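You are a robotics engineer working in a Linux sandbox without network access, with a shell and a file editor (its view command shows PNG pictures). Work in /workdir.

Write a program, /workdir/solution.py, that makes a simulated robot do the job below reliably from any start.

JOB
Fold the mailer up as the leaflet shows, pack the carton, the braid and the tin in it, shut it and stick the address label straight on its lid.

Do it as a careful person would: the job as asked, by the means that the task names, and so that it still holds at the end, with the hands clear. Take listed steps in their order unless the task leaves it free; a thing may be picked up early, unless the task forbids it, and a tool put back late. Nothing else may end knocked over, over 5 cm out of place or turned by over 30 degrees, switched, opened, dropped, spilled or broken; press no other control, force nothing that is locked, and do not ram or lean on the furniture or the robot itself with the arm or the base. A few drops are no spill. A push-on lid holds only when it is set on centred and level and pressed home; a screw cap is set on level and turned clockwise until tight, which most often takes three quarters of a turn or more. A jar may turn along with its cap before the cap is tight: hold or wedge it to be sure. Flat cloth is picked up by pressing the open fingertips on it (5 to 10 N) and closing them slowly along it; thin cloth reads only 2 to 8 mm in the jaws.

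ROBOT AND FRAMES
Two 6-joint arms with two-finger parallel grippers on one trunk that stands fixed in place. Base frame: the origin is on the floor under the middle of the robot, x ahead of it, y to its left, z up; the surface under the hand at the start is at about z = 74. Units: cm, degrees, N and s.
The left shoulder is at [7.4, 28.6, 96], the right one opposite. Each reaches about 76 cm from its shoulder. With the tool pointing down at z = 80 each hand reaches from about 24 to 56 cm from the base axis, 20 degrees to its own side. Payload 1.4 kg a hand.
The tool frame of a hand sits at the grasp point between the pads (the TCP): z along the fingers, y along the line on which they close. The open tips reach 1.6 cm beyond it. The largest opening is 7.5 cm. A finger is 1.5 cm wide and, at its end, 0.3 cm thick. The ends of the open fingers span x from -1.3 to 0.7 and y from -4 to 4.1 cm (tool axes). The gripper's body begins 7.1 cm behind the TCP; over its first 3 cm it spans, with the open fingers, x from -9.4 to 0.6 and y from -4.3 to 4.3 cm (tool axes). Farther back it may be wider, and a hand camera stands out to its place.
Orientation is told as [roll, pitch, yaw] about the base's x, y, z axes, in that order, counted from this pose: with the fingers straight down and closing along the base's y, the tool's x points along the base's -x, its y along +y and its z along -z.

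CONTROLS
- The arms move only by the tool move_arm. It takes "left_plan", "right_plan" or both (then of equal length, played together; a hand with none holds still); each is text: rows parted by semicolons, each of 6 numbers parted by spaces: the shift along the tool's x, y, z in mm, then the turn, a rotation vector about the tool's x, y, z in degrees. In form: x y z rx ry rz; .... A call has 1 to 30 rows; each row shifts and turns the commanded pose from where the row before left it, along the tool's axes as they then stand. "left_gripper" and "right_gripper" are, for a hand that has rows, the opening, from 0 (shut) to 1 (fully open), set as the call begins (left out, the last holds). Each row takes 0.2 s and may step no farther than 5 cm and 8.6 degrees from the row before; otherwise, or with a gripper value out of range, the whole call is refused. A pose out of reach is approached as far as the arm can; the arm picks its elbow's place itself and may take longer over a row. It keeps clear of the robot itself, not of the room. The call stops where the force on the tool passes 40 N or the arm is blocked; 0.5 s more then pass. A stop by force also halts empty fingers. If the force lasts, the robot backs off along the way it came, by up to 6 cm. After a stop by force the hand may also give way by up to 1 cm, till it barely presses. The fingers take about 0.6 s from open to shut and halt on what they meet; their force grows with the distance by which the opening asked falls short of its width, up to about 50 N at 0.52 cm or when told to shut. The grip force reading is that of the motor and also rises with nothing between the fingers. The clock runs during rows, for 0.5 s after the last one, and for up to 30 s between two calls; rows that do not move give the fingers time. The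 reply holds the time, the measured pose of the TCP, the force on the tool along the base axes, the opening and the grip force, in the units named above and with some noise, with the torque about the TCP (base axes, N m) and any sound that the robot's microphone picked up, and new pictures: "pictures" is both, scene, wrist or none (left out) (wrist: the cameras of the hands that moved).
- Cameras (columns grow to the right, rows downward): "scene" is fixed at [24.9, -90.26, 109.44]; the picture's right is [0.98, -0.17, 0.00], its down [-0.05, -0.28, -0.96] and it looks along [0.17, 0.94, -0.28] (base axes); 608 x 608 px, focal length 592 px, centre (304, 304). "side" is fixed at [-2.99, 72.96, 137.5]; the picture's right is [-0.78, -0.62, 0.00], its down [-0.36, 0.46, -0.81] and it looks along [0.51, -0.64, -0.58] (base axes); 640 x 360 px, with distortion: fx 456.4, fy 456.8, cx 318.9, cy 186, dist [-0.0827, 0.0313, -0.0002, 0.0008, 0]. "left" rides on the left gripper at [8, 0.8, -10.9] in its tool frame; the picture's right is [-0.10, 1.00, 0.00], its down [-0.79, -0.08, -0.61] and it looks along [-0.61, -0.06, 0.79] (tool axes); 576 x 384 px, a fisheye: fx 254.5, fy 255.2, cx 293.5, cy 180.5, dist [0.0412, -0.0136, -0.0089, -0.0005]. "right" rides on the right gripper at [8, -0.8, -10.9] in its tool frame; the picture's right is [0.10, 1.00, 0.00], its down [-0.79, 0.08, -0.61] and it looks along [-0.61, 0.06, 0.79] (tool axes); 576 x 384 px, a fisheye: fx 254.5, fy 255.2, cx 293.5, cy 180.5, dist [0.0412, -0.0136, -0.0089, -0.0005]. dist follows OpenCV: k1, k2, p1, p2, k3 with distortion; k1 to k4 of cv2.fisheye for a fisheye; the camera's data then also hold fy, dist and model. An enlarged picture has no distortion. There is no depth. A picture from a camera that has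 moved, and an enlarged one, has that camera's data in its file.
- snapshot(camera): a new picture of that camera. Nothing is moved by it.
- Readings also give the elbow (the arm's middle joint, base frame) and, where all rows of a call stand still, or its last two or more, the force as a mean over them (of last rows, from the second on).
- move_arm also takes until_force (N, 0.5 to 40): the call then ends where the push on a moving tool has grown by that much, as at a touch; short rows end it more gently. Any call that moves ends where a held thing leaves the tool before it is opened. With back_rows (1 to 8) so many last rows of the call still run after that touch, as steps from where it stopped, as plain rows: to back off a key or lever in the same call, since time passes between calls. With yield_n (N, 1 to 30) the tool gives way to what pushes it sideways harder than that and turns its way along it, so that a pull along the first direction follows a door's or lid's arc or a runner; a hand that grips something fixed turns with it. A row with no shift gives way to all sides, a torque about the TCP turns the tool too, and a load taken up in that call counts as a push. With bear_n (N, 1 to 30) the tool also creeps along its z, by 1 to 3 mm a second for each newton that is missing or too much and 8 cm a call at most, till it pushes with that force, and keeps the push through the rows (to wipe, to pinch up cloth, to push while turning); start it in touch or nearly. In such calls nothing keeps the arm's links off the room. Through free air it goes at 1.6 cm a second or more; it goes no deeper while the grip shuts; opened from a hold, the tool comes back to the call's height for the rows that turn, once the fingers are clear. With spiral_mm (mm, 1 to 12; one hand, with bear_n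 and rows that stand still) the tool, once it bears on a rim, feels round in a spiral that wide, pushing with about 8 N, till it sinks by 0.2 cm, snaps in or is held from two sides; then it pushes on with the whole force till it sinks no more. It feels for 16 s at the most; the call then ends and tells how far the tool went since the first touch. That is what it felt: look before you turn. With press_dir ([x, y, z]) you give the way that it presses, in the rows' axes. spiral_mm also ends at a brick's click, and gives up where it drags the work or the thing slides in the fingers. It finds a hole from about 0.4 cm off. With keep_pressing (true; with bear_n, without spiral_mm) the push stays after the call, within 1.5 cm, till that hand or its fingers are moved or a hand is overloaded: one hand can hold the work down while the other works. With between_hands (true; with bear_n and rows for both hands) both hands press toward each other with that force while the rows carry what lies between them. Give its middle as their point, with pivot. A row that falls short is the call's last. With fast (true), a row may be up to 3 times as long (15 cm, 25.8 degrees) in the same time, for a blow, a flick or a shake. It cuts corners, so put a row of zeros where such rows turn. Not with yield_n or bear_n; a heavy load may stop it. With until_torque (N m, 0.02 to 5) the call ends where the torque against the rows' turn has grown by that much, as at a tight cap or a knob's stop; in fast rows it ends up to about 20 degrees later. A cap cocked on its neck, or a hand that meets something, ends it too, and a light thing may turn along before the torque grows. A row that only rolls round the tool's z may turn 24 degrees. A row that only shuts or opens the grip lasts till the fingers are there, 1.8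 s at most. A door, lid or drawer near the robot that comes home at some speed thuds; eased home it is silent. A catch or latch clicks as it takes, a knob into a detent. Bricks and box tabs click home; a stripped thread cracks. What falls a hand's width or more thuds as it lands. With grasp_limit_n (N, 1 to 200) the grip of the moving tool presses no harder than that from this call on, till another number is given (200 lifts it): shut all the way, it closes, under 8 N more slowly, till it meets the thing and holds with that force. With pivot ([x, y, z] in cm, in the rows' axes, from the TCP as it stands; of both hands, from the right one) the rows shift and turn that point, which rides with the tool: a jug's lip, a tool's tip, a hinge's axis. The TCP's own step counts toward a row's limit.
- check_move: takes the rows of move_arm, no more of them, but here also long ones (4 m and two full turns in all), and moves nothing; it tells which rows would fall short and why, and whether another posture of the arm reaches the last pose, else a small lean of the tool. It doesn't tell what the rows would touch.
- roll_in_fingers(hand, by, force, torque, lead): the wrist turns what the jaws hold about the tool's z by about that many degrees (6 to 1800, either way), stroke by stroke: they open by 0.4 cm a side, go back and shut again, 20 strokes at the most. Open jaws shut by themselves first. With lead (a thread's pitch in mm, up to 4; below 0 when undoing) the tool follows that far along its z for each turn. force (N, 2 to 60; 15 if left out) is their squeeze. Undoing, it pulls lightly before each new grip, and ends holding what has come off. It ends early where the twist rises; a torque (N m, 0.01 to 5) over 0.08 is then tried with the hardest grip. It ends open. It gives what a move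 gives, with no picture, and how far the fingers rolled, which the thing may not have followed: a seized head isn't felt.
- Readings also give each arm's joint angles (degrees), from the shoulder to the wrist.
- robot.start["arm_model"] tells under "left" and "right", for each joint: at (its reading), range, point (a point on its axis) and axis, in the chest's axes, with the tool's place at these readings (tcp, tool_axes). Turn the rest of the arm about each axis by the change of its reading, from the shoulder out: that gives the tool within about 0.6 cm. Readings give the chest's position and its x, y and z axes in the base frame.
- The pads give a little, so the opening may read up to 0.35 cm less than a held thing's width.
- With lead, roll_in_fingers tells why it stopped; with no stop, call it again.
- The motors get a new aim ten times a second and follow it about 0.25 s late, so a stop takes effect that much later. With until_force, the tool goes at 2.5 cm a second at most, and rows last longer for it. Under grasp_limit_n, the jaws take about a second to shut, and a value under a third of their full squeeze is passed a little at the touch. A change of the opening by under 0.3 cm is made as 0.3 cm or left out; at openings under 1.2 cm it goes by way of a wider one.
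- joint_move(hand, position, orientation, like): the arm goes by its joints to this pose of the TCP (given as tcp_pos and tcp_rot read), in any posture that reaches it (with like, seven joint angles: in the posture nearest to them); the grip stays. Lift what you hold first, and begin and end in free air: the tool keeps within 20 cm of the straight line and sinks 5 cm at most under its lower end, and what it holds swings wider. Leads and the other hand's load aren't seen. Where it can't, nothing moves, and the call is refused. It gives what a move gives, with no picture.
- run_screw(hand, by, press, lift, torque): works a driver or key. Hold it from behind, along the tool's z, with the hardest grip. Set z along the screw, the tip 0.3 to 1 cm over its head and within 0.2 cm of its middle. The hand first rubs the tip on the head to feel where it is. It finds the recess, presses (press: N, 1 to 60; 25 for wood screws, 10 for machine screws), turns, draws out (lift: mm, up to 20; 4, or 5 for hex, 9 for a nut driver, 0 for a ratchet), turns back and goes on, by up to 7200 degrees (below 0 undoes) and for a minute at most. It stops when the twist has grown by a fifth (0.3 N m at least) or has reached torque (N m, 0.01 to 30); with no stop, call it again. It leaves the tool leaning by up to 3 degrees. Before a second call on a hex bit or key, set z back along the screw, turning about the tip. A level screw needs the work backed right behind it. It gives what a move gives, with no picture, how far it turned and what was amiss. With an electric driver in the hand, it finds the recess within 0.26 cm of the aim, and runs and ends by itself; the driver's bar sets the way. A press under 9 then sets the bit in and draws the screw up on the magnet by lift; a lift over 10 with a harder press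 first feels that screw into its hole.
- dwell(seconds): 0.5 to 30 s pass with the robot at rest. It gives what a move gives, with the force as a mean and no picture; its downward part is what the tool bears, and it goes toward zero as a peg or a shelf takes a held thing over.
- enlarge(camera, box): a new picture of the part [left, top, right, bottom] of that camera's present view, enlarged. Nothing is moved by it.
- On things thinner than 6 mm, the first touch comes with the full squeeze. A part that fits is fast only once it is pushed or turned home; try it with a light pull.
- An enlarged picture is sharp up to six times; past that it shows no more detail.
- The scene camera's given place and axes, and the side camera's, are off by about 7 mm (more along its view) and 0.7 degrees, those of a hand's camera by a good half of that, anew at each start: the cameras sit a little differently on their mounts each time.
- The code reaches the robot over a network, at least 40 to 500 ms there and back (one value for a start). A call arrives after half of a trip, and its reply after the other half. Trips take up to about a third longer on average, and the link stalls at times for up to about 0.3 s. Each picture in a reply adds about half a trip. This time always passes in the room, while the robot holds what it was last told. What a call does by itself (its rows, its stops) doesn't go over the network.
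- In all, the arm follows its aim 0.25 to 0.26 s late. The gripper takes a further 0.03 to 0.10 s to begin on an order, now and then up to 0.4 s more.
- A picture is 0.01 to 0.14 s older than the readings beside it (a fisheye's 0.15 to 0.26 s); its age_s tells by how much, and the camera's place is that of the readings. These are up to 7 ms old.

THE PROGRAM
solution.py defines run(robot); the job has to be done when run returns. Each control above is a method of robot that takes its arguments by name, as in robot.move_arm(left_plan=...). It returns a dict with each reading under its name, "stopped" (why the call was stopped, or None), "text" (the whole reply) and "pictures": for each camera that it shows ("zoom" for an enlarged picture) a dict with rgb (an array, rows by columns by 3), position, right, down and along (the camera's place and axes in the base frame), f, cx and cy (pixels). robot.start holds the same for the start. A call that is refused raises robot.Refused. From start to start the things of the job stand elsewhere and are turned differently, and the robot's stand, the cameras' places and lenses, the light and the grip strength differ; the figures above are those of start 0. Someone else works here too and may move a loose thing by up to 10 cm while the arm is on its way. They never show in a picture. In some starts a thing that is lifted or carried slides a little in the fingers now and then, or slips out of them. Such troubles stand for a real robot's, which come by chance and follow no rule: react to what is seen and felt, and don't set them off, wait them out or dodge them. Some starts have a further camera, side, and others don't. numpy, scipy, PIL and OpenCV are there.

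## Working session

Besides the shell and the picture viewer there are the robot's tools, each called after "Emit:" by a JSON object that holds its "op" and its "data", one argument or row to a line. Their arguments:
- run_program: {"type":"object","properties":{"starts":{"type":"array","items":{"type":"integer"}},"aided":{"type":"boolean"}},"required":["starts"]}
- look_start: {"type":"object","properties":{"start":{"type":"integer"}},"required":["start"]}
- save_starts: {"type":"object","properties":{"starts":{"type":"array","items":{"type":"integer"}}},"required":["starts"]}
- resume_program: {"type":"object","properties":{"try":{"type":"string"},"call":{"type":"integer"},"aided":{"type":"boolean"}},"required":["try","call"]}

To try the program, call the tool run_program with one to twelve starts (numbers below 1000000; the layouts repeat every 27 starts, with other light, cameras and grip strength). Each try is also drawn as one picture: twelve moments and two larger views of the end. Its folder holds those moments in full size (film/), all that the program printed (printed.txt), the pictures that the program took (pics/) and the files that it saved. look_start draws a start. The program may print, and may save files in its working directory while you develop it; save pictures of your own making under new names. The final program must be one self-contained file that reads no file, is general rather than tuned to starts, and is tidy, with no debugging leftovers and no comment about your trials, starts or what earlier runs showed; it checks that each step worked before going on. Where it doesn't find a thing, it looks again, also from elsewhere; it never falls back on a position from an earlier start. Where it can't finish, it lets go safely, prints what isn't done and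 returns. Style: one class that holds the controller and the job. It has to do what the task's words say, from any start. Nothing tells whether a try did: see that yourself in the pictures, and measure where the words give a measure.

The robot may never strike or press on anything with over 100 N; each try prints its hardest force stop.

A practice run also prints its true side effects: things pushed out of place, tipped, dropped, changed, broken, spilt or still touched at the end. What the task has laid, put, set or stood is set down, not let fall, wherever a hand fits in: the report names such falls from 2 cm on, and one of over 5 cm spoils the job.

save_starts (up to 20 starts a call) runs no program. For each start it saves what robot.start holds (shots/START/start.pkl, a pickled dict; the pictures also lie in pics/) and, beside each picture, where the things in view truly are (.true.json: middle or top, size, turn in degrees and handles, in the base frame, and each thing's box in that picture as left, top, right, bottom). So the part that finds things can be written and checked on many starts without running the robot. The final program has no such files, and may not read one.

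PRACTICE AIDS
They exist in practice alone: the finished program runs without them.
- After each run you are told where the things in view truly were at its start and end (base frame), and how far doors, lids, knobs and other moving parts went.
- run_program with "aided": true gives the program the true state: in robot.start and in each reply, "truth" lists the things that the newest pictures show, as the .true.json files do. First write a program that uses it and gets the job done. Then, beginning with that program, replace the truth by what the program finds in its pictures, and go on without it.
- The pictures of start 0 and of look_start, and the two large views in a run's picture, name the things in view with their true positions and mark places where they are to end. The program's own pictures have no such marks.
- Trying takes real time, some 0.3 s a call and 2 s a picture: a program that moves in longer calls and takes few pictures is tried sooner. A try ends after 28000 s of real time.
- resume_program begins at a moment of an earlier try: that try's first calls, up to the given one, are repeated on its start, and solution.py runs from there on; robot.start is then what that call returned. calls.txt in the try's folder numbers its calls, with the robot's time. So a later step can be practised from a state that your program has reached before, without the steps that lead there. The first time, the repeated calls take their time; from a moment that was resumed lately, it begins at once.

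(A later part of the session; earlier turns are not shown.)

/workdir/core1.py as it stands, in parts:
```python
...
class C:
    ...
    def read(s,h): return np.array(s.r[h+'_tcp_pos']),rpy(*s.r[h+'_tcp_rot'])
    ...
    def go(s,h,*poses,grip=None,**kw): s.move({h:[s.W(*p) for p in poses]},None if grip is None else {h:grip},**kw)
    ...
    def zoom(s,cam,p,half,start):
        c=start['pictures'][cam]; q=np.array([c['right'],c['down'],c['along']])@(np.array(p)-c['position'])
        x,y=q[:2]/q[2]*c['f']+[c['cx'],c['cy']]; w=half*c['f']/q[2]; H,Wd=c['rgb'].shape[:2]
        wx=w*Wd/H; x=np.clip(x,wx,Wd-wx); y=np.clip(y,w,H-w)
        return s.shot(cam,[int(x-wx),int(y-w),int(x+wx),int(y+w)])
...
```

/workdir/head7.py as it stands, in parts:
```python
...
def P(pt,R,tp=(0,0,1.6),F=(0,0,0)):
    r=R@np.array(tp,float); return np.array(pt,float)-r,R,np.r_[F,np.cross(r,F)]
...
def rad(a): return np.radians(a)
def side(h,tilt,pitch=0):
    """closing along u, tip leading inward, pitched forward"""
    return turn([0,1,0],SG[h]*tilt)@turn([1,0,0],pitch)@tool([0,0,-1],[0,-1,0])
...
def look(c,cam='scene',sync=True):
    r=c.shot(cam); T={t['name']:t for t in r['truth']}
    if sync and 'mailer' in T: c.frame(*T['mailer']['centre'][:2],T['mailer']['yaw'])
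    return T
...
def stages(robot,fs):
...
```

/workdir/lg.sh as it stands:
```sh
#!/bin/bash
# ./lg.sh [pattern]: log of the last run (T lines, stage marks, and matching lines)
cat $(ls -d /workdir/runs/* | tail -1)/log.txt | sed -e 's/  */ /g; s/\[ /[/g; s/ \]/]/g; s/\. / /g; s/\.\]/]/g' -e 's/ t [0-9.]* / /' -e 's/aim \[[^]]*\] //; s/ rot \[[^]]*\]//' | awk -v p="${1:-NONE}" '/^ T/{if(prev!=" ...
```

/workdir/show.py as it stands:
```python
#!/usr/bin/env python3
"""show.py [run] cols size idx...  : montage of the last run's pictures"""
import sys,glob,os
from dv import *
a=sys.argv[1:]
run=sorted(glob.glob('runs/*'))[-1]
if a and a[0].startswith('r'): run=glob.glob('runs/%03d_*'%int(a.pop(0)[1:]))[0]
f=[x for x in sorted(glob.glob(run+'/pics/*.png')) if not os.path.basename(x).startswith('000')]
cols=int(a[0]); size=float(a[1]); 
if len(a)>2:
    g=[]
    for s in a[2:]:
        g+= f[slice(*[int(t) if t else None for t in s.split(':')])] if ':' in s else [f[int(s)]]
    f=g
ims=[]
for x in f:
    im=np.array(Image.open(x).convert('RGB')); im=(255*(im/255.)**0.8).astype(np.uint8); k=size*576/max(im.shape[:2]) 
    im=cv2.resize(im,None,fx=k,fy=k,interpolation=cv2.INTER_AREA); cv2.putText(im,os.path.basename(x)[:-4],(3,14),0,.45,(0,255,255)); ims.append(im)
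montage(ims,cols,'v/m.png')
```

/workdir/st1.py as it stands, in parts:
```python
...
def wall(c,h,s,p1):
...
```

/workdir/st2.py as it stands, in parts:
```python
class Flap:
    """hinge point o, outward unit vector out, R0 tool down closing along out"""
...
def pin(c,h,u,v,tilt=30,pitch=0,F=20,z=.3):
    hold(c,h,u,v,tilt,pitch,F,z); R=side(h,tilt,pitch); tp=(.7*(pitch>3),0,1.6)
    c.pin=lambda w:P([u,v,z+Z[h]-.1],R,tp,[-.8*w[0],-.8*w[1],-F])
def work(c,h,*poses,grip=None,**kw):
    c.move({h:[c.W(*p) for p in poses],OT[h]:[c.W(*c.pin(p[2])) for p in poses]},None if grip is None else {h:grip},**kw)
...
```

Emit:
{"op": "resume_program", "data": {
  "try": "031_start7",
  "call": 126,
  "aided": true
}}

```text
start 7: the program ran to its end; ended at 270 s after 17 calls; force stops 0; side effects: none; picture: runs/034_start7/film.png
truly, at the start (base frame, cm): mailer middle [33.7, 1.6, 74.1], turned -82.0 degrees; carton middle [42.6, -32.0, 75.2], turned 92.0 degrees; mailer inside top [34.1, 1.6, 74.3], turned -82.0 degrees; braid middle [34.4, -31.8, 75.2], turned 85.0 degrees; tin middle [26.1, -31.6, 75.2], turned 97.0 degrees; address label middle [36.9, 37.2, 81.5], turned -68.0 degrees; mailer front wall middle [25.0, 0.4, 74.1], turned to -0.0 degrees (shut 90.0, open 0.0); mailer left front ear middle [23.7, 11.6, 74.1], turned to -0.0 degrees (shut 90.0, open 0.0); mailer left outer wall middle [32.0, 14.5, 74.1], turned to -0.0 degrees (shut 90.0, open 0.0); mailer left wall top middle [31.5, 18.4, 74.1], turned to 0.0 degrees (shut 90.0, open 0.0); mailer right front ear middle [26.6, -10.7, 74.1], turned to -0.0 degrees (shut 90.0, open 0.0); mailer right wall top middle [36.0, -15.3, 74.1], turned to 0.0 degrees (shut 90.0, open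 0.0); mailer right inner wall middle [36.5, -19.1, 74.1], turned to 0.0 degrees (shut 90.0, open 0.0); mailer back wall middle [42.5, 2.7, 74.1], turned to -0.0 degrees (shut 90.0, open 0.0); mailer right outer wall middle [35.4, -11.3, 74.1], turned to -0.0 degrees (shut 90.0, open 0.0); mailer left back ear middle [40.8, 13.9, 74.1], turned to 0.0 degrees (shut 90.0, open 0.0)
truly, at the end (base frame, cm): mailer middle [39.1, 5.0, 74.1], turned -87.0 degrees; carton middle [42.6, -32.0, 75.2], turned 92.0 degrees; mailer inside top [39.5, 5.0, 74.3], turned -87.0 degrees; braid middle [34.4, -31.8, 75.2], turned 85.0 degrees; tin middle [26.1, -31.6, 75.2], turned 97.0 degrees; address label middle [36.9, 37.2, 81.5], turned -68.0 degrees; mailer right inner wall middle [40.1, -13.6, 79.8], turned to 41.4 degrees (shut 90.0, open 0.0); mailer front wall middle [30.9, 4.6, 76.1], turned to 32.2 degrees (shut 90.0, open 0.0); mailer left front ear middle [31.7, 13.7, 77.9], turned to 86.9 degrees (shut 90.0, open 0.0); mailer right wall top middle [40.0, -11.6, 76.6], turned to 1.3 degrees (shut 90.0, open 0.0); mailer right front ear middle [32.7, -4.3, 77.9], turned to 92.5 degrees (shut 90.0, open 0.0); mailer back wall middle [47.9, 5.5, 74.2], turned to 0.0 degrees (shut 90.0, open 0.0); order tray middle [34.4, -31.8, 74.6], turned 89.0 degrees; mailer left back ear middle [47.2, 14.4, 76.4], turned to 90.1 degrees (shut 90.0, open 0.0); mailer right back ear middle [48.2, -3.5, 76.4], turned to 89.8 degrees (shut 90.0, open 0.0); mailer right outer wall middle [39.8, -7.8, 75.3], turned to 18.4 degrees (shut 90.0, open 0.0)
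truly, parts that move: mailer front wall turns from 90 (shut) to 0 (open) degrees: -0 at the start, -0 to 32.6 on the way, 32.2 at the end; mailer left front ear turns from 90 (shut) to 0 (open) degrees: -0 at the start, -0 to 86.9 on the way, 86.9 at the end; mailer left outer wall turns from 90 (shut) to 0 (open) degrees: -0 at the start, -0 to -0 on the way, 0 at the end; mailer left wall top turns from 90 (shut) to 0 (open) degrees: 0 at the start, 0 to 0 on the way, 0 at the end; mailer right front ear turns from 90 (shut) to 0 (open) degrees: -0 at the start, -0 to 92.6 on the way, 92.5 at the end; mailer right wall top turns from 90 (shut) to 0 (open) degrees: 0 at the start, 0 to 13.8 on the way, 1.3 at the end; mailer right inner wall turns from 90 (shut) to 0 (open) degrees: 0 at the start, 0 to 82.5 on the way, 41.4 at the end; mailer back wall turns from 90 (shut) to 0 (open) degrees: -0 at the start, -0 to -0 on the way, 0 at the end
```

```bash
cd /workdir; ./lg.sh 'lick|sound' | sed 's/[lr]be=[0-9.]* //g; s/lfe=[0-9.]* //' | uniq; python3 show.py 2 .6 -4:
```

```text
== screase3 from call 126
 T fw=32.6 rfe=92.6 riw=15.3 row=33.6 rwt=1.3 [[38.9, 3.5, 74.1], -84.0, 0]
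129 l err [-0.37 -0.19 -0.54] F [-1 0 18] g 0.0 
 T fw=32.6 rfe=92.6 riw=15.1 rwt=1.1 [[38.9, 3.5, 74.2], -84.0, 0]
132 r err [0.44 0.08 -0.17] F [2 3 -1] g 0.0 
 T fw=32.6 rfe=92.6 riw=82.5 rwt=13.8 [[38.9, 3.5, 74.2], -84.0, 0]
134 l err [-0.28 -0.43 -0.55] F [-3 0 22] g 0.0 
 T fw=32.2 rfe=92.5 riw=45.4 row=19.2 rwt=2.3 [[39.1, 5.0, 74.1], -87.0, 0]
136 r err [2.94 -0.15 -0.74] F [18 5 14] g 0.0 
 T fw=32.2 rfe=92.5 riw=73.1 row=6.9 rwt=9.5 [[39.1, 5.0, 74.1], -87.0, 0]
139 r err [-0.02 -0.09 0.05] F [0 1 -3] g 0.0 
 T fw=32.2 rfe=92.5 riw=41.4 row=18.4 rwt=1.4 [[39.1, 5.0, 74.1], -87.0, 0]
== end at call 143
real 47.91167402267456
```

View /workdir/v/m.png

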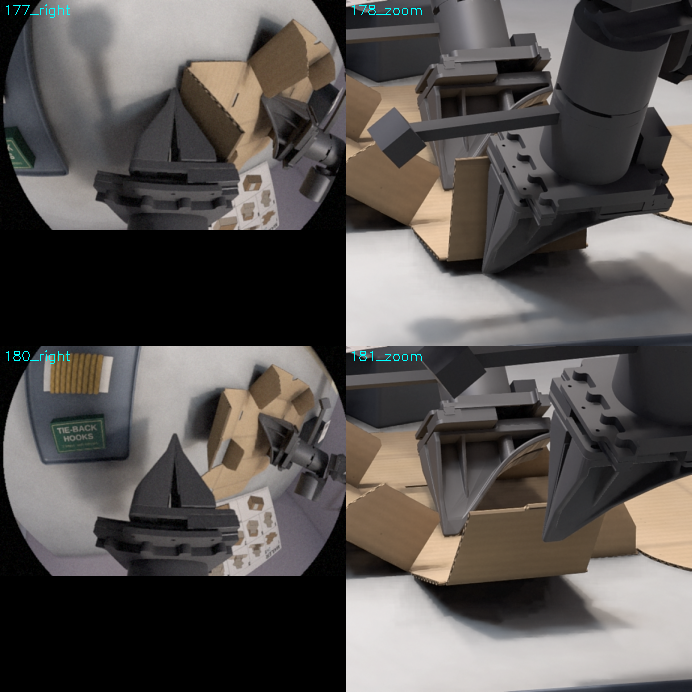

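```bash
cd /workdir
cat >> st2.py <<'E'
def screase4(c):
    h='right'; look(c,h); R=side('left',42)
    c.go('left',P([4,0,12],R),P([9,0,4],R),grip=0); c.go('left',P([11,0,1.5],R),P([11.3,0,.4],R),P([11.3,0,.4],R,F=[0,0,-15]),step=.6)
    fl=Flap(h,[17.3,-2,0],[1,0,0],7,side(h,0),gap=0); pose=fl.pose
    c.go(h,pose(45,13,tilt=20),pose(20,8.6,tilt=35),grip=0); c.go(h,*[pose(a,5.5,tilt=40) for a in (20,35,50,70,85,100,115,130)],step=1,hold=1); look(c,h,0)
    c.go(h,*[pose(a,6,tilt=35) for a in (100,70,40)],pose(35,10,tilt=25),step=2)
    c.go('left',P([11.3,0,1],R),P([6,0,4],R),P([2,0,9],R),step=2); look(c,h); pin(c,'left',4,0,35,F=18)
    work(c,h,pose(60,9,tilt=30),*[pose(a,6,tilt=30) for a in (60,80,100,115)],*[pose(a,5.3,tilt=25,z0=.3) for a in (130,145,160)],pose(178,5.3,tilt=25,z0=.7,dn=3),step=1,hold=1); look(c,h,0)
    c.go(h,*[pose(a,6,tilt=25,z0=.5) for a in (150,120,90,70,50)],pose(50,12,tilt=20),step=2); look(c,h,0); zoom(c,'scene',(10,0,5),12); c.held()
def sroll6(c):
    h='right'; v=-1.5; look(c,h); pin(c,'left',-2,1,30,F=18); G=7.5
    def pose(al,tilt,r=6.3,gap=G,o=.15):
        R=side(h,tilt); al=rad(al)
        return P([9.33+r*np.cos(al)+o*np.sin(al),v,.15+r*np.sin(al)-o*np.cos(al)],R,(0,np.sign(R[0,1])*gap/2,1.6))
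    c.go(h,P([18,v,14],side(h,15)),P([17.5,v,4],side(h,25)),grip=1)
    c.go(h,pose(5,30,8.5),pose(5,30,6.8),pose(20,30,6.8),pose(40,30,6.8),pose(55,30,6.8),step=1.5); look(c,h,0); zoom(c,'scene',(8,0,5),12)
    c.go(h,pose(70,25,7),pose(82,15,7),step=1.5); look(c,h,0); zoom(c,'scene',(8,0,5),12)
    c.go(h,pose(86,8,6),pose(88,3,4),step=1); look(c,h,0); zoom(c,'scene',(6,0,5),12)
    R=side(h,0)
    c.go(h,P([8.2,v,5],R),grip=3/7.5,hold=3,step=.7); look(c,h,0); zoom(c,'scene',(6,0,5),12)
    c.go(h,P([9,v,4.5],R),grip=0,hold=8,grasp_limit_n=20); look(c,h,0); zoom(c,'scene',(6,0,5),12)
    c.go(h,P([9,v,4.5],R),grip=.4,hold=3,grasp_limit_n=200); c.go(h,P([9,v,14],R)); look(c,h,0); zoom(c,'scene',(6,0,5),12); c.held()
E
cat core1.py head7.py st1.py st2.py - > solution.py <<'E'
def run(robot): stages(robot,[drag,fears,bears,froot,sbite,fw3,sroll3,screase3,screase4,sroll6])
E
```

```text
(no output)
```

Emit:
{"op": "resume_program", "data": {
  "try": "034_start7",
  "call": 143,
  "aided": true
}}

```text
start 7: the program ran to its end; ended at 323 s after 40 calls; force stops 1, the hardest at 42 N; side effects: parcel is still touched; parcel right side is still touched; parcel right roll is still touched; parcel right inner is still touched; picture: runs/035_start7/film.png
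truly, at the start (base frame, cm): mailer middle [33.7, 1.6, 74.1], turned -82.0 degrees; carton middle [42.6, -32.0, 75.2], turned 92.0 degrees; mailer inside top [34.1, 1.6, 74.3], turned -82.0 degrees; braid middle [34.4, -31.8, 75.2], turned 85.0 degrees; tin middle [26.1, -31.6, 75.2], turned 97.0 degrees; address label middle [36.9, 37.2, 81.5], turned -68.0 degrees; mailer front wall middle [25.0, 0.4, 74.1], turned to -0.0 degrees (shut 90.0, open 0.0); mailer left front ear middle [23.7, 11.6, 74.1], turned to -0.0 degrees (shut 90.0, open 0.0); mailer left outer wall middle [32.0, 14.5, 74.1], turned to -0.0 degrees (shut 90.0, open 0.0); mailer left wall top middle [31.5, 18.4, 74.1], turned to 0.0 degrees (shut 90.0, open 0.0); mailer right front ear middle [26.6, -10.7, 74.1], turned to -0.0 degrees (shut 90.0, open 0.0); mailer right wall top middle [36.0, -15.3, 74.1], turned to 0.0 degrees (shut 90.0, open 0.0); mailer right inner wall middle [36.5, -19.1, 74.1], turned to 0.0 degrees (shut 90.0, open 0.0); mailer back wall middle [42.5, 2.7, 74.1], turned to -0.0 degrees (shut 90.0, open 0.0); mailer right outer wall middle [35.4, -11.3, 74.1], turned to -0.0 degrees (shut 90.0, open 0.0); mailer left back ear middle [40.8, 13.9, 74.1], turned to 0.0 degrees (shut 90.0, open 0.0)
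truly, at the end (base frame, cm): mailer middle [39.3, 3.1, 77.8], turned -85.0 degrees; carton middle [42.6, -32.0, 75.2], turned 92.0 degrees; mailer inside top [39.7, 3.2, 77.9], turned -85.0 degrees; braid middle [34.4, -31.8, 75.2], turned 85.0 degrees; tin middle [26.1, -31.6, 75.2], turned 97.0 degrees; address label middle [36.9, 37.2, 81.5], turned -68.0 degrees; mailer right inner wall middle [39.8, -3.1, 90.1], turned to 87.6 degrees (shut 90.0, open 0.0); mailer right wall top middle [40.1, -6.5, 89.0], turned to -2.1 degrees (shut 90.0, open 0.0); mailer right outer wall middle [40.0, -5.9, 85.1], turned to 59.3 degrees (shut 90.0, open 0.0); mailer right front ear middle [33.0, -4.1, 84.8], turned to 92.5 degrees (shut 90.0, open 0.0); mailer back wall middle [48.1, 3.9, 78.0], turned to 4.2 degrees (shut 90.0, open 0.0); mailer front wall middle [31.1, 3.2, 79.6], turned to 32.2 degrees (shut 90.0, open 0.0); mailer left back ear middle [47.0, 13.0, 76.6], turned to 89.9 degrees (shut 90.0, open 0.0); mailer left front ear middle [31.6, 12.4, 77.8], turned to 86.9 degrees (shut 90.0, open 0.0); mailer left outer wall middle [38.3, 15.3, 74.2], turned to 22.9 degrees (shut 90.0, open 0.0); mailer right back ear middle [48.3, -3.5, 83.6], turned to 89.8 degrees (shut 90.0, open 0.0)
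truly, parts that move: mailer front wall turns from 90 (shut) to 0 (open) degrees: -0 at the start, -0 to 32.6 on the way, 32.2 at the end; mailer left front ear turns from 90 (shut) to 0 (open) degrees: -0 at the start, -0 to 86.9 on the way, 86.9 at the end; mailer left outer wall turns from 90 (shut) to 0 (open) degrees: -0 at the start, -0 to 22.9 on the way, 22.9 at the end; mailer left wall top turns from 90 (shut) to 0 (open) degrees: 0 at the start, 0 to 0 on the way, 0 at the end; mailer right front ear turns from 90 (shut) to 0 (open) degrees: -0 at the start, -0 to 92.6 on the way, 92.5 at the end; mailer right wall top turns from 90 (shut) to 0 (open) degrees: 0 at the start, -2.1 to 23.2 on the way, -2.1 at the end; mailer right inner wall turns from 90 (shut) to 0 (open) degrees: 0 at the start, 0 to 154.2 on the way, 87.6 at the end; mailer back wall turns from 90 (shut) to 0 (open) degrees: -0 at the start, -0 to 4.2 on the way, 4.2 at the end
```

```bash
cd /workdir; ./lg.sh 'lick|sound' | sed 's/[lr]be=[0-9.]* //g; s/lfe=[0-9.]* //' | uniq; python3 show.py 3 .6 $(ls $(ls -d runs/* | tail -1)/pics/*.png | grep -v 000_ | grep -n zoom | cut -d: -f1 | awk '{print $1-1}' | tail -6)
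```

```text
== screase4 from call 143
 T fw=32.2 rfe=92.5 riw=41.4 row=18.4 rwt=1.3 [[39.1, 5.0, 74.1], -87.0, 0]
148 r err [0.17 -0.01 0.22] F [1 -2 2] g 0.0 
 T fw=32.2 rfe=92.5 riw=118.1 rwt=10.4 [[39.1, 5.0, 74.2], -87.0, 0]
151 l err [0.03 0.12 -0.24] F [2 5 -3] g 0.0 
 T fw=32.2 rfe=92.5 riw=59.0 row=9.2 rwt=1.3 [[39.1, 5.0, 74.2], -87.0, 0]
155 l err [-0.25 -0.47 -0.66] F [-1 0 22] g 0.0 
 T fw=32.2 rfe=92.5 riw=154.2 rwt=23.2 [[39.1, 5.0, 74.1], -87.0, 0]
157 r err [0.14 -0.03 -0.07] F [0 4 -2] g 0.0 
 T fw=32.2 rfe=92.5 riw=81.8 row=9.5 rwt=8.0 [[39.1, 5.0, 74.1], -87.0, 0]
== sroll6 from call 161
 T fw=32.2 rfe=92.5 riw=81.8 row=9.5 rwt=8.0 [[39.1, 5.0, 74.2], -87.0, 0]
166 r err [0.26 -0.1 -0.11] F [1 -0 -2] g 7.5 
 T fw=32.2 rfe=92.5 riw=81.6 row=50.9 rwt=7.8 [[39.1, 5.0, 74.1], -87.0, 0]
 T fw=32.2 rfe=92.5 riw=81.6 row=51.0 rwt=7.8 [[39.1, 5.0, 74.1], -87.0, 0]
169 r err [0.36 -0.19 0.14] F [4 -5 0] g 7.5 
 T fw=32.2 rfe=92.5 riw=74.3 row=76.5 rwt=5.9 [[39.1, 5.0, 74.1], -87.0, 0]
172 r err [0.43 -0.2 0.29] F [2 -2 1] g 7.5 
 T fw=32.2 rfe=92.5 riw=78.1 row=80.9 rwt=7.4 [[39.1, 5.0, 74.1], -87.0, 0]
175 r err [-0.46 0.04 -0.38] F [-4 3 -8] g 7.03 
 T fw=32.2 rfe=92.5 riw=88.6 row=75.1 rwt=5.1 [[39.1, 5.0, 74.2], -87.0, 0]
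178 r err [-0.45 0.04 -0.23] F [-6 4 -1] g 7.05 
 T fw=32.2 rfe=92.5 riw=91.8 row=69.0 rwt=7.9 [[39.1, 5.0, 74.1], -87.0, 0]
182 r err [-1.03 0.22 -2] F [-1 2 -2] g 7.03 stopped in row 4 (left hand): the force on the tool passed i stopl passed its limit at 42 N (the readings are from after the stop); the commanded
ERR stopped
 T bw=4.2 fw=32.2 low=22.9 rfe=92.5 riw=87.6 row=59.3 rwt=-2.1 [[39.3, 3.1, 77.8], -85.0, 23]
== end at call 183
real 95.87615513801575
```

View /workdir/v/m.png

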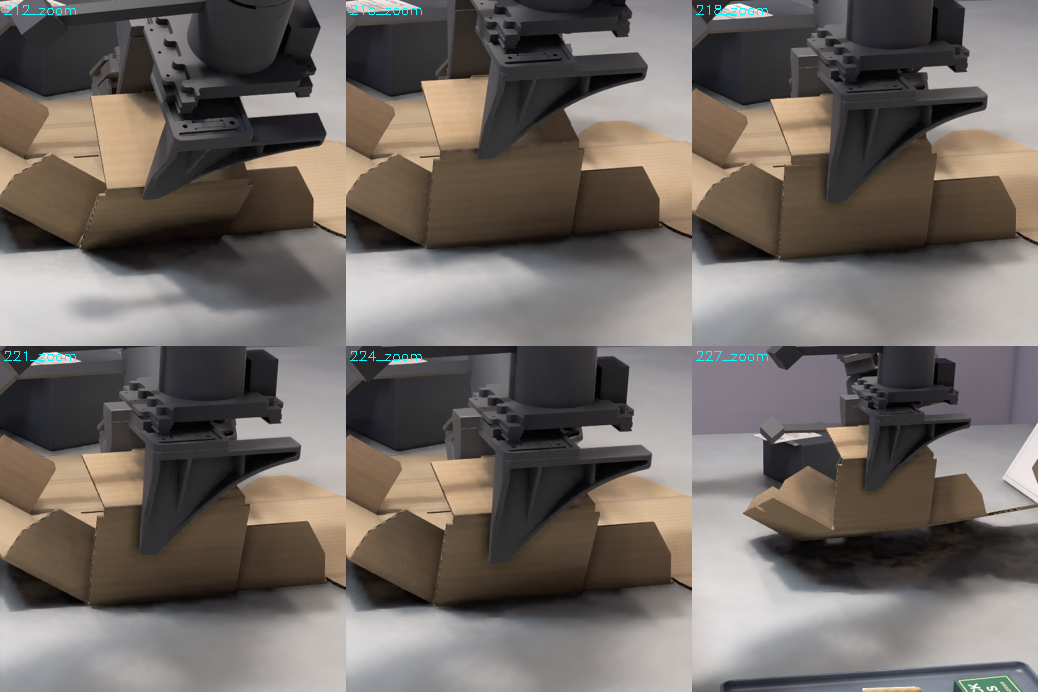

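```bash
cd /workdir
cat > zs.sh <<'E'
#!/bin/bash
# montage of the last n zoom pictures
python3 show.py ${2:-3} ${3:-.6} $(ls $(ls -d runs/* | tail -1)/pics/*.png | grep -v /000_ | grep -n zoom | cut -d: -f1 | awk '{print $1-1}' | tail -${1:-6})
E
chmod +x zs.sh
cat >> st2.py <<'E'
def sroll7(c):
    h='right'; v=-1.5; look(c,h); pin(c,'left',-2,1,30,F=18); G=5.3
    def pose(al,tilt,r=6.3,gap=G,o=.15):
        R=side(h,tilt); al=rad(al)
        return P([9.33+r*np.cos(al)+o*np.sin(al),v,.15+r*np.sin(al)-o*np.cos(al)],R,(0,np.sign(R[0,1])*gap/2,1.6))
    c.go(h,P([21,v,14],side(h,30)),P([21,v,4],side(h,45)),grip=0)
    c.go(h,pose(3,45,9.5,0),*[pose(a,t,6.5,0) for a,t in ((3,45),(20,50),(40,50),(60,45),(80,35),(95,30))],step=1.5); look(c,h,0)
    c.go(h,pose(70,40,6.5,0),pose(40,45,6.5,0),pose(38,45,11,0),step=2); look(c,h,0)
    c.go(h,pose(45,42,11,o=.8),grip=G/7.5); zoom(c,'scene',(8,0,5),12)
    c.go(h,pose(45,42,6.3,o=.8),step=1); look(c,h,0)
    c.go(h,*[pose(a,88-a,6.3) for a in (55,70,88)],step=1); look(c,h,0); zoom(c,'scene',(8,0,5),12)
    c.go(h,pose(88,0,3.5),step=1); look(c,h,0); zoom(c,'scene',(6,0,5),12)
    R=side(h,0)
    c.go(h,P([8.2,v,4.5],R),grip=2.6/7.5,hold=3,step=.7); look(c,h,0); zoom(c,'scene',(6,0,5),12)
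    c.go(h,P([9,v,4.5],R),grip=0,hold=8,grasp_limit_n=20); look(c,h,0); zoom(c,'scene',(6,0,5),12)
    c.go(h,P([9,v,4.5],R),grip=.4,hold=3,grasp_limit_n=200); c.go(h,P([9,v,14],R)); look(c,h,0); zoom(c,'scene',(6,0,5),12); c.held()
E
cat core1.py head7.py st1.py st2.py - > solution.py <<'E'
def run(robot): stages(robot,[drag,fears,bears,froot,sbite,fw3,sroll3,screase3,screase4,sroll7])
E
```

```text
(no output)
```

Emit:
{"op": "resume_program", "data": {
  "try": "035_start7",
  "call": 161,
  "aided": true
}}

```text
start 7: the program ran to its end; ended at 338 s after 30 calls; force stops 0; side effects: none; picture: runs/036_start7/film.png
truly, at the start (base frame, cm): mailer middle [33.7, 1.6, 74.1], turned -82.0 degrees; carton middle [42.6, -32.0, 75.2], turned 92.0 degrees; mailer inside top [34.1, 1.6, 74.3], turned -82.0 degrees; braid middle [34.4, -31.8, 75.2], turned 85.0 degrees; tin middle [26.1, -31.6, 75.2], turned 97.0 degrees; address label middle [36.9, 37.2, 81.5], turned -68.0 degrees; mailer front wall middle [25.0, 0.4, 74.1], turned to -0.0 degrees (shut 90.0, open 0.0); mailer left front ear middle [23.7, 11.6, 74.1], turned to -0.0 degrees (shut 90.0, open 0.0); mailer left outer wall middle [32.0, 14.5, 74.1], turned to -0.0 degrees (shut 90.0, open 0.0); mailer left wall top middle [31.5, 18.4, 74.1], turned to 0.0 degrees (shut 90.0, open 0.0); mailer right front ear middle [26.6, -10.7, 74.1], turned to -0.0 degrees (shut 90.0, open 0.0); mailer right wall top middle [36.0, -15.3, 74.1], turned to 0.0 degrees (shut 90.0, open 0.0); mailer right inner wall middle [36.5, -19.1, 74.1], turned to 0.0 degrees (shut 90.0, open 0.0); mailer back wall middle [42.5, 2.7, 74.1], turned to -0.0 degrees (shut 90.0, open 0.0); mailer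 right outer wall middle [35.4, -11.3, 74.1], turned to -0.0 degrees (shut 90.0, open 0.0); mailer left back ear middle [40.8, 13.9, 74.1], turned to 0.0 degrees (shut 90.0, open 0.0)
truly, at the end (base frame, cm): mailer middle [39.1, 5.0, 74.1], turned -87.0 degrees; carton middle [42.6, -32.0, 75.2], turned 92.0 degrees; mailer inside top [39.5, 5.1, 74.3], turned -87.0 degrees; braid middle [34.4, -31.8, 75.2], turned 85.0 degrees; tin middle [26.1, -31.6, 75.2], turned 97.0 degrees; address label middle [36.9, 37.2, 81.5], turned -68.0 degrees; mailer right inner wall middle [39.7, -6.7, 82.2], turned to 88.4 degrees (shut 90.0, open 0.0); mailer right wall top middle [39.8, -9.4, 79.9], turned to 8.2 degrees (shut 90.0, open 0.0); mailer left front ear middle [31.7, 13.8, 77.9], turned to 86.9 degrees (shut 90.0, open 0.0); mailer front wall middle [30.9, 4.6, 76.1], turned to 32.1 degrees (shut 90.0, open 0.0); mailer left back ear middle [47.2, 14.5, 76.4], turned to 90.1 degrees (shut 90.0, open 0.0); mailer right front ear middle [32.6, -4.3, 77.9], turned to 89.7 degrees (shut 90.0, open 0.0); mailer back wall middle [47.9, 5.5, 74.1], turned to -0.0 degrees (shut 90.0, open 0.0); mailer right outer wall middle [39.7, -6.7, 76.9], turned to 47.8 degrees (shut 90.0, open 0.0); mailer left outer wall middle [38.4, 18.0, 74.2], turned to 0.0 degrees (shut 90.0, open 0.0); mailer right back ear middle [48.2, -3.5, 76.4], turned to 89.8 degrees (shut 90.0, open 0.0)
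truly, parts that move: mailer front wall turns from 90 (shut) to 0 (open) degrees: -0 at the start, -0 to 32.2 on the way, 32.1 at the end; mailer left front ear turns from 90 (shut) to 0 (open) degrees: -0 at the start, -0 to 86.9 on the way, 86.9 at the end; mailer left outer wall turns from 90 (shut) to 0 (open) degrees: -0 at the start, -0 to -0 on the way, 0 at the end; mailer left wall top turns from 90 (shut) to 0 (open) degrees: 0 at the start, 0 to 0 on the way, 0 at the end; mailer right front ear turns from 90 (shut) to 0 (open) degrees: -0 at the start, -0 to 92.5 on the way, 89.7 at the end; mailer right wall top turns from 90 (shut) to 0 (open) degrees: 0 at the start, 0 to 23.2 on the way, 8.2 at the end; mailer right inner wall turns from 90 (shut) to 0 (open) degrees: 0 at the start, 0 to 154.3 on the way, 88.4 at the end; mailer back wall turns from 90 (shut) to 0 (open) degrees: -0 at the start, -0 to -0 on the way, -0 at the end
```

```bash
cd /workdir; ./lg.sh 'lick|sound' | sed 's/[lr]be=[0-9.]* //g; s/lfe=[0-9.]* //' | uniq; ./zs.sh
```

```text
== sroll7 from call 161
 T fw=32.2 rfe=92.5 riw=81.8 row=9.5 rwt=8.0 [[39.1, 5.0, 74.2], -87.0, 0]
166 r err [0.37 -0.12 0.07] F [3 -3 -1] g 0.0 
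 T fw=32.2 rfe=92.5 riw=81.6 row=90.2 rwt=6.8 [[39.1, 5.0, 74.1], -87.0, 0]
168 r err [0.13 -0.09 -0.13] F [0 2 -2] g 0.0 
 T fw=32.2 rfe=92.5 riw=81.6 row=42.2 rwt=6.8 [[39.1, 5.0, 74.1], -87.0, 0]
170 r err [0.1 -0.15 -0.02] F [0 -1 -2] g 5.26 
 T fw=32.2 rfe=92.5 riw=81.6 row=42.2 rwt=6.8 [[39.1, 5.0, 74.1], -87.0, 0]
172 r err [0.06 -0.17 0.4] F [0 -4 3] g 5.26 
 T fw=32.2 rfe=92.5 riw=100.2 row=43.4 rwt=9.0 [[39.1, 5.0, 74.1], -87.0, 0]
174 r err [0.13 -0.14 0.32] F [2 -2 -0] g 5.26 
 T fw=32.2 rfe=92.5 riw=102.3 row=84.9 rwt=9.2 [[39.1, 5.0, 74.1], -87.0, 0]
177 r err [0.19 -0.17 0.44] F [-0 1 2] g 5.26 
 T fw=32.2 rfe=92.5 riw=123.0 row=84.2 rwt=12.0 [[39.1, 5.0, 74.1], -87.0, 0]
180 r err [0.15 -0.14 0.03] F [-0 1 -2] g 2.64 
 T fw=32.2 rfe=92.5 riw=138.8 row=86.5 rwt=12.8 [[39.1, 5.0, 74.1], -87.0, 0]
183 r err [-0.11 -0.1 0.12] F [1 -5 -2] g 0.91 
 T fw=32.1 rfe=89.7 riw=154.3 row=90.2 rwt=17.4 [[39.1, 5.0, 74.1], -87.0, 0]
 T fw=32.1 rfe=89.7 riw=154.3 row=90.3 rwt=17.4 [[39.1, 5.0, 74.1], -87.0, 0]
187 r err [0.02 -0.18 -0.09] F [-0 -0 -3] g 3.02 
 T fw=32.1 rfe=89.7 riw=88.4 row=47.9 rwt=8.2 [[39.1, 5.0, 74.1], -87.0, 0]
== end at call 191
real 75.71906352043152
```

View /workdir/v/m.png

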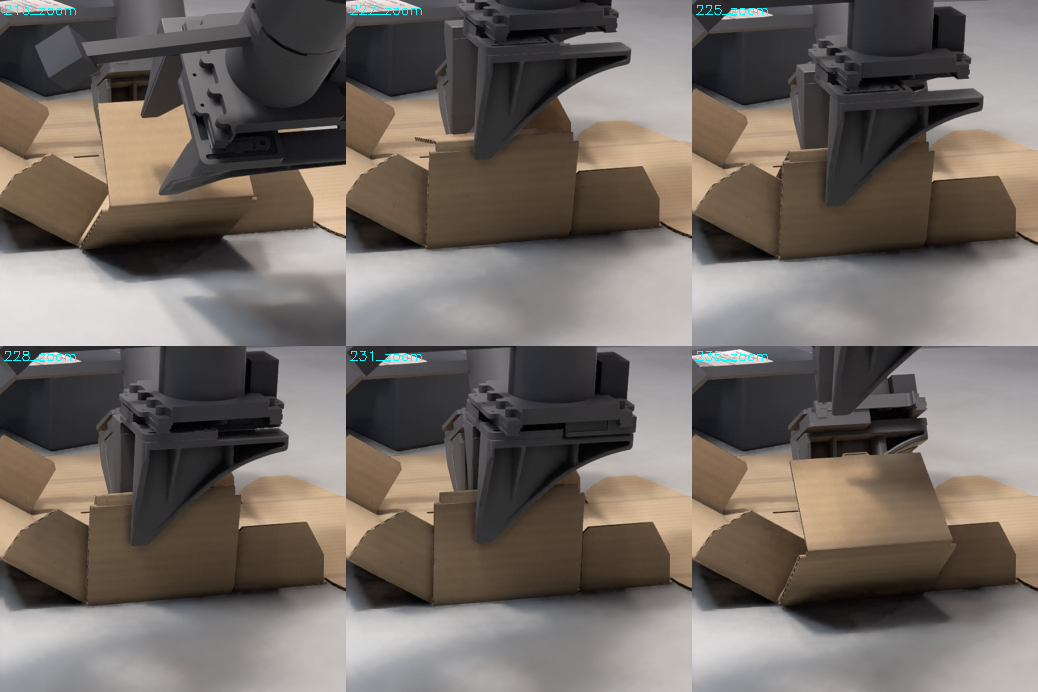

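```bash
cd /workdir
cat >> st2.py <<'E'
def screase5(c):
    h='right'; look(c,h); R=side('left',42)
    c.go('left',P([4,0,12],R),P([9,0,5],R),grip=0); c.go('left',P([11.3,0,2],R),P([11.5,0,.4],R),P([11.5,0,.4],R,F=[0,0,-18]),step=.6)
    fl=Flap(h,[16.7,-2,.15],[1,0,0],7,side(h,0),gap=0); pose=fl.pose
    c.go(h,pose(45,13,tilt=20),pose(15,9,tilt=45),pose(3,8.5,tilt=50),grip=0)
    c.go(h,pose(4,6.5,tilt=50),pose(15,5,tilt=55),pose(25,3,tilt=55),step=1); look(c,h,0)
    for A in (((40,3),(55,3.2)),((70,3.5),(85,3.8)),((100,4.1),(115,4.4)),((130,4.6),)):
        c.go(h,*[pose(a,r,tilt=55-max(0,a-55)/4) for a,r in A],step=1,hold=1); look(c,h,0)
    c.go(h,*[pose(a,5.5,tilt=40) for a in (100,70,40)],pose(35,10,tilt=25),step=2); look(c,h,0)
    c.go('left',P([11.5,0,1],R),P([6,0,4],R),P([2,0,9],R),step=2); look(c,h); zoom(c,'scene',(12,0,5),12)
E
cat core1.py head7.py st1.py st2.py - > solution.py <<'E'
def run(robot): stages(robot,[drag,fears,bears,froot,sbite,fw3,sroll3,screase5])
E
```

```text
(no output)
```

Emit:
{"op": "resume_program", "data": {
  "try": "031_start7",
  "call": 126,
  "aided": true
}}

```text
start 7: the program ran to its end; ended at 267 s after 20 calls; force stops 0; side effects: none; picture: runs/037_start7/film.png
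truly, at the start (base frame, cm): mailer middle [33.7, 1.6, 74.1], turned -82.0 degrees; carton middle [42.6, -32.0, 75.2], turned 92.0 degrees; mailer inside top [34.1, 1.6, 74.3], turned -82.0 degrees; braid middle [34.4, -31.8, 75.2], turned 85.0 degrees; tin middle [26.1, -31.6, 75.2], turned 97.0 degrees; address label middle [36.9, 37.2, 81.5], turned -68.0 degrees; mailer front wall middle [25.0, 0.4, 74.1], turned to -0.0 degrees (shut 90.0, open 0.0); mailer left front ear middle [23.7, 11.6, 74.1], turned to -0.0 degrees (shut 90.0, open 0.0); mailer left outer wall middle [32.0, 14.5, 74.1], turned to -0.0 degrees (shut 90.0, open 0.0); mailer left wall top middle [31.5, 18.4, 74.1], turned to 0.0 degrees (shut 90.0, open 0.0); mailer right front ear middle [26.6, -10.7, 74.1], turned to -0.0 degrees (shut 90.0, open 0.0); mailer right wall top middle [36.0, -15.3, 74.1], turned to 0.0 degrees (shut 90.0, open 0.0); mailer right inner wall middle [36.5, -19.1, 74.1], turned to 0.0 degrees (shut 90.0, open 0.0); mailer back wall middle [42.5, 2.7, 74.1], turned to -0.0 degrees (shut 90.0, open 0.0); mailer right outer wall middle [35.4, -11.3, 74.1], turned to -0.0 degrees (shut 90.0, open 0.0); mailer left back ear middle [40.8, 13.9, 74.1], turned to 0.0 degrees (shut 90.0, open 0.0)
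truly, at the end (base frame, cm): mailer middle [39.0, 3.6, 74.2], turned -84.0 degrees; carton middle [42.6, -32.0, 75.2], turned 92.0 degrees; mailer inside top [39.4, 3.7, 74.3], turned -84.0 degrees; braid middle [34.4, -31.8, 75.2], turned 85.0 degrees; tin middle [26.1, -31.6, 75.2], turned 97.0 degrees; address label middle [36.9, 37.2, 81.5], turned -68.0 degrees; mailer right inner wall middle [40.7, -14.2, 79.3], turned to 17.7 degrees (shut 90.0, open 0.0); mailer right wall top middle [40.6, -13.0, 75.6], turned to 46.2 degrees (shut 90.0, open 0.0); mailer front wall middle [30.8, 2.8, 76.1], turned to 32.5 degrees (shut 90.0, open 0.0); mailer right front ear middle [33.0, -5.9, 78.0], turned to 92.6 degrees (shut 90.0, open 0.0); order tray middle [34.4, -31.8, 74.6], turned 89.0 degrees; mailer left front ear middle [31.2, 12.0, 78.0], turned to 86.9 degrees (shut 90.0, open 0.0); mailer back wall middle [47.7, 4.5, 74.2], turned to -0.0 degrees (shut 90.0, open 0.0); mailer right back ear middle [48.4, -4.5, 76.4], turned to 90.1 degrees (shut 90.0, open 0.0); mailer right outer wall middle [40.2, -9.3, 74.7], turned to 9.3 degrees (shut 90.0, open 0.0); mailer left back ear middle [46.7, 13.4, 76.4], turned to 90.1 degrees (shut 90.0, open 0.0)
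truly, parts that move: mailer front wall turns from 90 (shut) to 0 (open) degrees: -0 at the start, -0 to 32.6 on the way, 32.5 at the end; mailer left front ear turns from 90 (shut) to 0 (open) degrees: -0 at the start, -0 to 86.9 on the way, 86.9 at the end; mailer left outer wall turns from 90 (shut) to 0 (open) degrees: -0 at the start, -0 to -0 on the way, 0 at the end; mailer left wall top turns from 90 (shut) to 0 (open) degrees: 0 at the start, 0 to 0 on the way, 0 at the end; mailer right front ear turns from 90 (shut) to 0 (open) degrees: -0 at the start, -0 to 92.6 on the way, 92.6 at the end; mailer right wall top turns from 90 (shut) to 0 (open) degrees: 0 at the start, 0 to 94.8 on the way, 46.2 at the end; mailer right inner wall turns from 90 (shut) to 0 (open) degrees: 0 at the start, 0 to 36.3 on the way, 17.7 at the end; mailer back wall turns from 90 (shut) to 0 (open) degrees: -0 at the start, -0 to -0 on the way, -0 at the end
```

```bash
cd /workdir; ./lg.sh 'lick|sound' | sed 's/[lr]be=[0-9.]* //g; s/lfe=[0-9.]* //' | uniq
```

```text
== screase5 from call 126
 T fw=32.6 rfe=92.6 riw=15.3 row=33.6 rwt=1.3 [[38.9, 3.5, 74.1], -84.0, 0]
131 r err [0.29 -0 -0.32] F [3 3 -3] g 0.0 
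 T fw=32.5 rfe=92.6 riw=31.0 rwt=10.7 [[39.0, 3.6, 74.2], -84.0, 0]
133 r err [0.42 -0.13 -0.48] F [3 1 -4] g 0.0 
 T fw=32.5 rfe=92.6 riw=36.1 rwt=16.1 [[39.0, 3.6, 74.2], -84.0, 0]
135 r err [0.6 0.03 -0.46] F [4 3 -3] g 0.0 
 T fw=32.5 rfe=92.6 riw=36.3 rwt=43.2 [[39.0, 3.6, 74.2], -84.0, 0]
137 r err [0.29 -0.06 -0.13] F [2 -0 -0] g 0.0 
 T fw=32.5 rfe=92.6 riw=35.9 rwt=79.5 [[39.0, 3.6, 74.2], -84.0, 0]
139 r err [0.38 -0.09 -0.02] F [2 2 -1] g 0.0 
 T fw=32.5 rfe=92.6 riw=34.6 rwt=94.8 [[39.0, 3.6, 74.2], -84.0, 0]
141 r err [0.05 0.2 -0.15] F [-0 1 -3] g 0.0 
 T fw=32.5 rfe=92.6 riw=17.7 rwt=46.2 [[39.0, 3.6, 74.2], -84.0, 0]
143 l err [-0.09 -0.14 -0.14] F [2 1 -2] g 0.0 
 T fw=32.5 rfe=92.6 riw=17.7 row=9.3 rwt=46.2 [[39.0, 3.6, 74.2], -84.0, 0]
== end at call 146
real 34.85888385772705
```

```bash
cd /workdir
python3 - <<'E'
s=open('st2.py').read()
i=s.index('def sroll7'); j=s.index('def screase5')
t=s[i:j].replace('sroll7','sroll8').replace("c.go(h,P([21,v,14],side(h,30)),P([21,v,4],side(h,45)),grip=0)","c.go(h,P([23,v,14],side(h,30)),P([22,v,4],side(h,45)),grip=0)")
t=t.replace("c.go(h,pose(45,42,11,o=.8),grip=G/7.5); zoom(c,'scene',(8,0,5),12)","c.go(h,pose(40,55,13.5,o=.8),grip=G/7.5); zoom(c,'scene',(8,0,5),12)").replace("pose(38,45,11,0)","pose(36,45,12,0)").replace("c.go(h,pose(45,42,6.3,o=.8),step=1)","c.go(h,pose(43,55,10,o=.8),pose(45,48,6.3,o=.8),step=1)")
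open('st2.py','a').write(t)
E
cat core1.py head7.py st1.py st2.py - > solution.py <<'E'
def run(robot): stages(robot,[drag,fears,bears,froot,sbite,fw3,sroll3,screase5,sroll8])
E
```

```text
(no output)
```

Emit:
{"op": "resume_program", "data": {
  "try": "037_start7",
  "call": 146,
  "aided": true
}}

```text
start 7: the program ran to its end; ended at 299 s after 30 calls; force stops 0; side effects: none; picture: runs/038_start7/film.png
truly, at the start (base frame, cm): mailer middle [33.7, 1.6, 74.1], turned -82.0 degrees; carton middle [42.6, -32.0, 75.2], turned 92.0 degrees; mailer inside top [34.1, 1.6, 74.3], turned -82.0 degrees; braid middle [34.4, -31.8, 75.2], turned 85.0 degrees; tin middle [26.1, -31.6, 75.2], turned 97.0 degrees; address label middle [36.9, 37.2, 81.5], turned -68.0 degrees; mailer front wall middle [25.0, 0.4, 74.1], turned to -0.0 degrees (shut 90.0, open 0.0); mailer left front ear middle [23.7, 11.6, 74.1], turned to -0.0 degrees (shut 90.0, open 0.0); mailer left outer wall middle [32.0, 14.5, 74.1], turned to -0.0 degrees (shut 90.0, open 0.0); mailer left wall top middle [31.5, 18.4, 74.1], turned to 0.0 degrees (shut 90.0, open 0.0); mailer right front ear middle [26.6, -10.7, 74.1], turned to -0.0 degrees (shut 90.0, open 0.0); mailer right wall top middle [36.0, -15.3, 74.1], turned to 0.0 degrees (shut 90.0, open 0.0); mailer right inner wall middle [36.5, -19.1, 74.1], turned to 0.0 degrees (shut 90.0, open 0.0); mailer back wall middle [42.5, 2.7, 74.1], turned to -0.0 degrees (shut 90.0, open 0.0); mailer right outer wall middle [35.4, -11.3, 74.1], turned to -0.0 degrees (shut 90.0, open 0.0); mailer left back ear middle [40.8, 13.9, 74.1], turned to 0.0 degrees (shut 90.0, open 0.0)
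truly, at the end (base frame, cm): mailer middle [39.0, 3.7, 74.1], turned -84.0 degrees; carton middle [42.6, -32.0, 75.2], turned 92.0 degrees; mailer inside top [39.3, 3.7, 74.3], turned -84.0 degrees; braid middle [34.4, -31.8, 75.2], turned 85.0 degrees; tin middle [26.1, -31.6, 75.2], turned 97.0 degrees; address label middle [36.9, 37.2, 81.5], turned -68.0 degrees; mailer right inner wall middle [40.0, -7.6, 82.5], turned to 18.2 degrees (shut 90.0, open 0.0); mailer right wall top middle [40.3, -10.4, 79.8], turned to 72.5 degrees (shut 90.0, open 0.0); mailer left front ear middle [31.2, 12.1, 77.9], turned to 86.9 degrees (shut 90.0, open 0.0); mailer front wall middle [30.8, 2.9, 76.1], turned to 32.1 degrees (shut 90.0, open 0.0); mailer left back ear middle [46.7, 13.4, 76.4], turned to 90.1 degrees (shut 90.0, open 0.0); mailer right front ear middle [33.0, -6.0, 77.9], turned to 89.2 degrees (shut 90.0, open 0.0); mailer right outer wall middle [40.1, -8.1, 76.9], turned to 47.5 degrees (shut 90.0, open 0.0); mailer back wall middle [47.7, 4.5, 74.2], turned to 0.0 degrees (shut 90.0, open 0.0); mailer left outer wall middle [37.7, 16.6, 74.2], turned to 0.0 degrees (shut 90.0, open 0.0); mailer right back ear middle [48.4, -4.5, 76.4], turned to 90.1 degrees (shut 90.0, open 0.0)
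truly, parts that move: mailer front wall turns from 90 (shut) to 0 (open) degrees: -0 at the start, -0 to 32.6 on the way, 32.1 at the end; mailer left front ear turns from 90 (shut) to 0 (open) degrees: -0 at the start, -0 to 86.9 on the way, 86.9 at the end; mailer left outer wall turns from 90 (shut) to 0 (open) degrees: -0 at the start, -0 to -0 on the way, 0 at the end; mailer left wall top turns from 90 (shut) to 0 (open) degrees: 0 at the start, 0 to 0 on the way, 0 at the end; mailer right front ear turns from 90 (shut) to 0 (open) degrees: -0 at the start, -0 to 92.6 on the way, 89.2 at the end; mailer right wall top turns from 90 (shut) to 0 (open) degrees: 0 at the start, 0 to 128.2 on the way, 72.5 at the end; mailer right inner wall turns from 90 (shut) to 0 (open) degrees: 0 at the start, 0 to 36.3 on the way, 18.2 at the end; mailer back wall turns from 90 (shut) to 0 (open) degrees: -0 at the start, -0 to -0 on the way, 0 at the end
```

```bash
cd /workdir; ./lg.sh 'lick|sound' | sed 's/[lr]be=[0-9.]* //g; s/lfe=[0-9.]* //' | uniq; ./zs.sh
```

```text
== sroll8 from call 146
 T fw=32.5 rfe=92.6 riw=17.7 row=9.3 rwt=46.2 [[39.0, 3.6, 74.2], -84.0, 0]
151 r err [0.3 0.1 -0.08] F [1 1 -1] g 0.0 
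 T fw=32.5 rfe=92.6 riw=17.7 row=91.0 rwt=46.1 [[39.0, 3.6, 74.1], -84.0, 0]
153 r err [0.17 0.01 -0.08] F [0 -0 -2] g 0.0 
 T fw=32.5 rfe=92.6 riw=17.7 row=42.3 rwt=46.1 [[39.0, 3.6, 74.1], -84.0, 0]
155 r err [0.09 0.19 -0.06] F [1 4 -2] g 5.26 
 T fw=32.5 rfe=92.6 riw=17.7 row=42.3 rwt=46.1 [[39.0, 3.6, 74.1], -84.0, 0]
157 r err [-0.19 0.01 0.39] F [1 1 2] g 5.26 
 T fw=32.5 rfe=92.6 riw=22.9 row=50.9 rwt=70.8 [[39.0, 3.6, 74.1], -84.0, 0]
159 r err [0.07 -0.1 0.28] F [2 -4 2] g 5.26 
 T fw=32.5 rfe=92.6 riw=25.0 row=89.3 rwt=79.2 [[39.0, 3.6, 74.1], -84.0, 0]
162 r err [-0.03 -0.06 0.34] F [0 1 4] g 5.26 
 T fw=32.5 rfe=92.6 riw=30.9 row=86.2 rwt=100.4 [[39.0, 3.6, 74.1], -84.0, 0]
165 r err [0.09 0.04 0.15] F [-2 5 1] g 2.72 
 T fw=32.5 rfe=92.6 riw=29.2 row=87.0 rwt=118.1 [[39.0, 3.6, 74.1], -84.0, 0]
 T fw=32.5 rfe=92.6 riw=29.7 row=87.7 rwt=119.3 [[39.0, 3.6, 74.1], -84.0, 0]
168 r err [-0.1 -0.02 0.23] F [-3 6 0] g 1.79 
 T fw=32.1 rfe=89.2 riw=31.9 row=84.6 rwt=128.2 [[39.0, 3.6, 74.1], -84.0, 0]
172 r err [0.06 0.1 -0.22] F [0 -1 -2] g 2.98 
 T fw=32.1 rfe=89.2 riw=18.2 row=47.6 rwt=72.5 [[39.0, 3.6, 74.1], -84.0, 0]
== end at call 176
real 61.55119347572327
```

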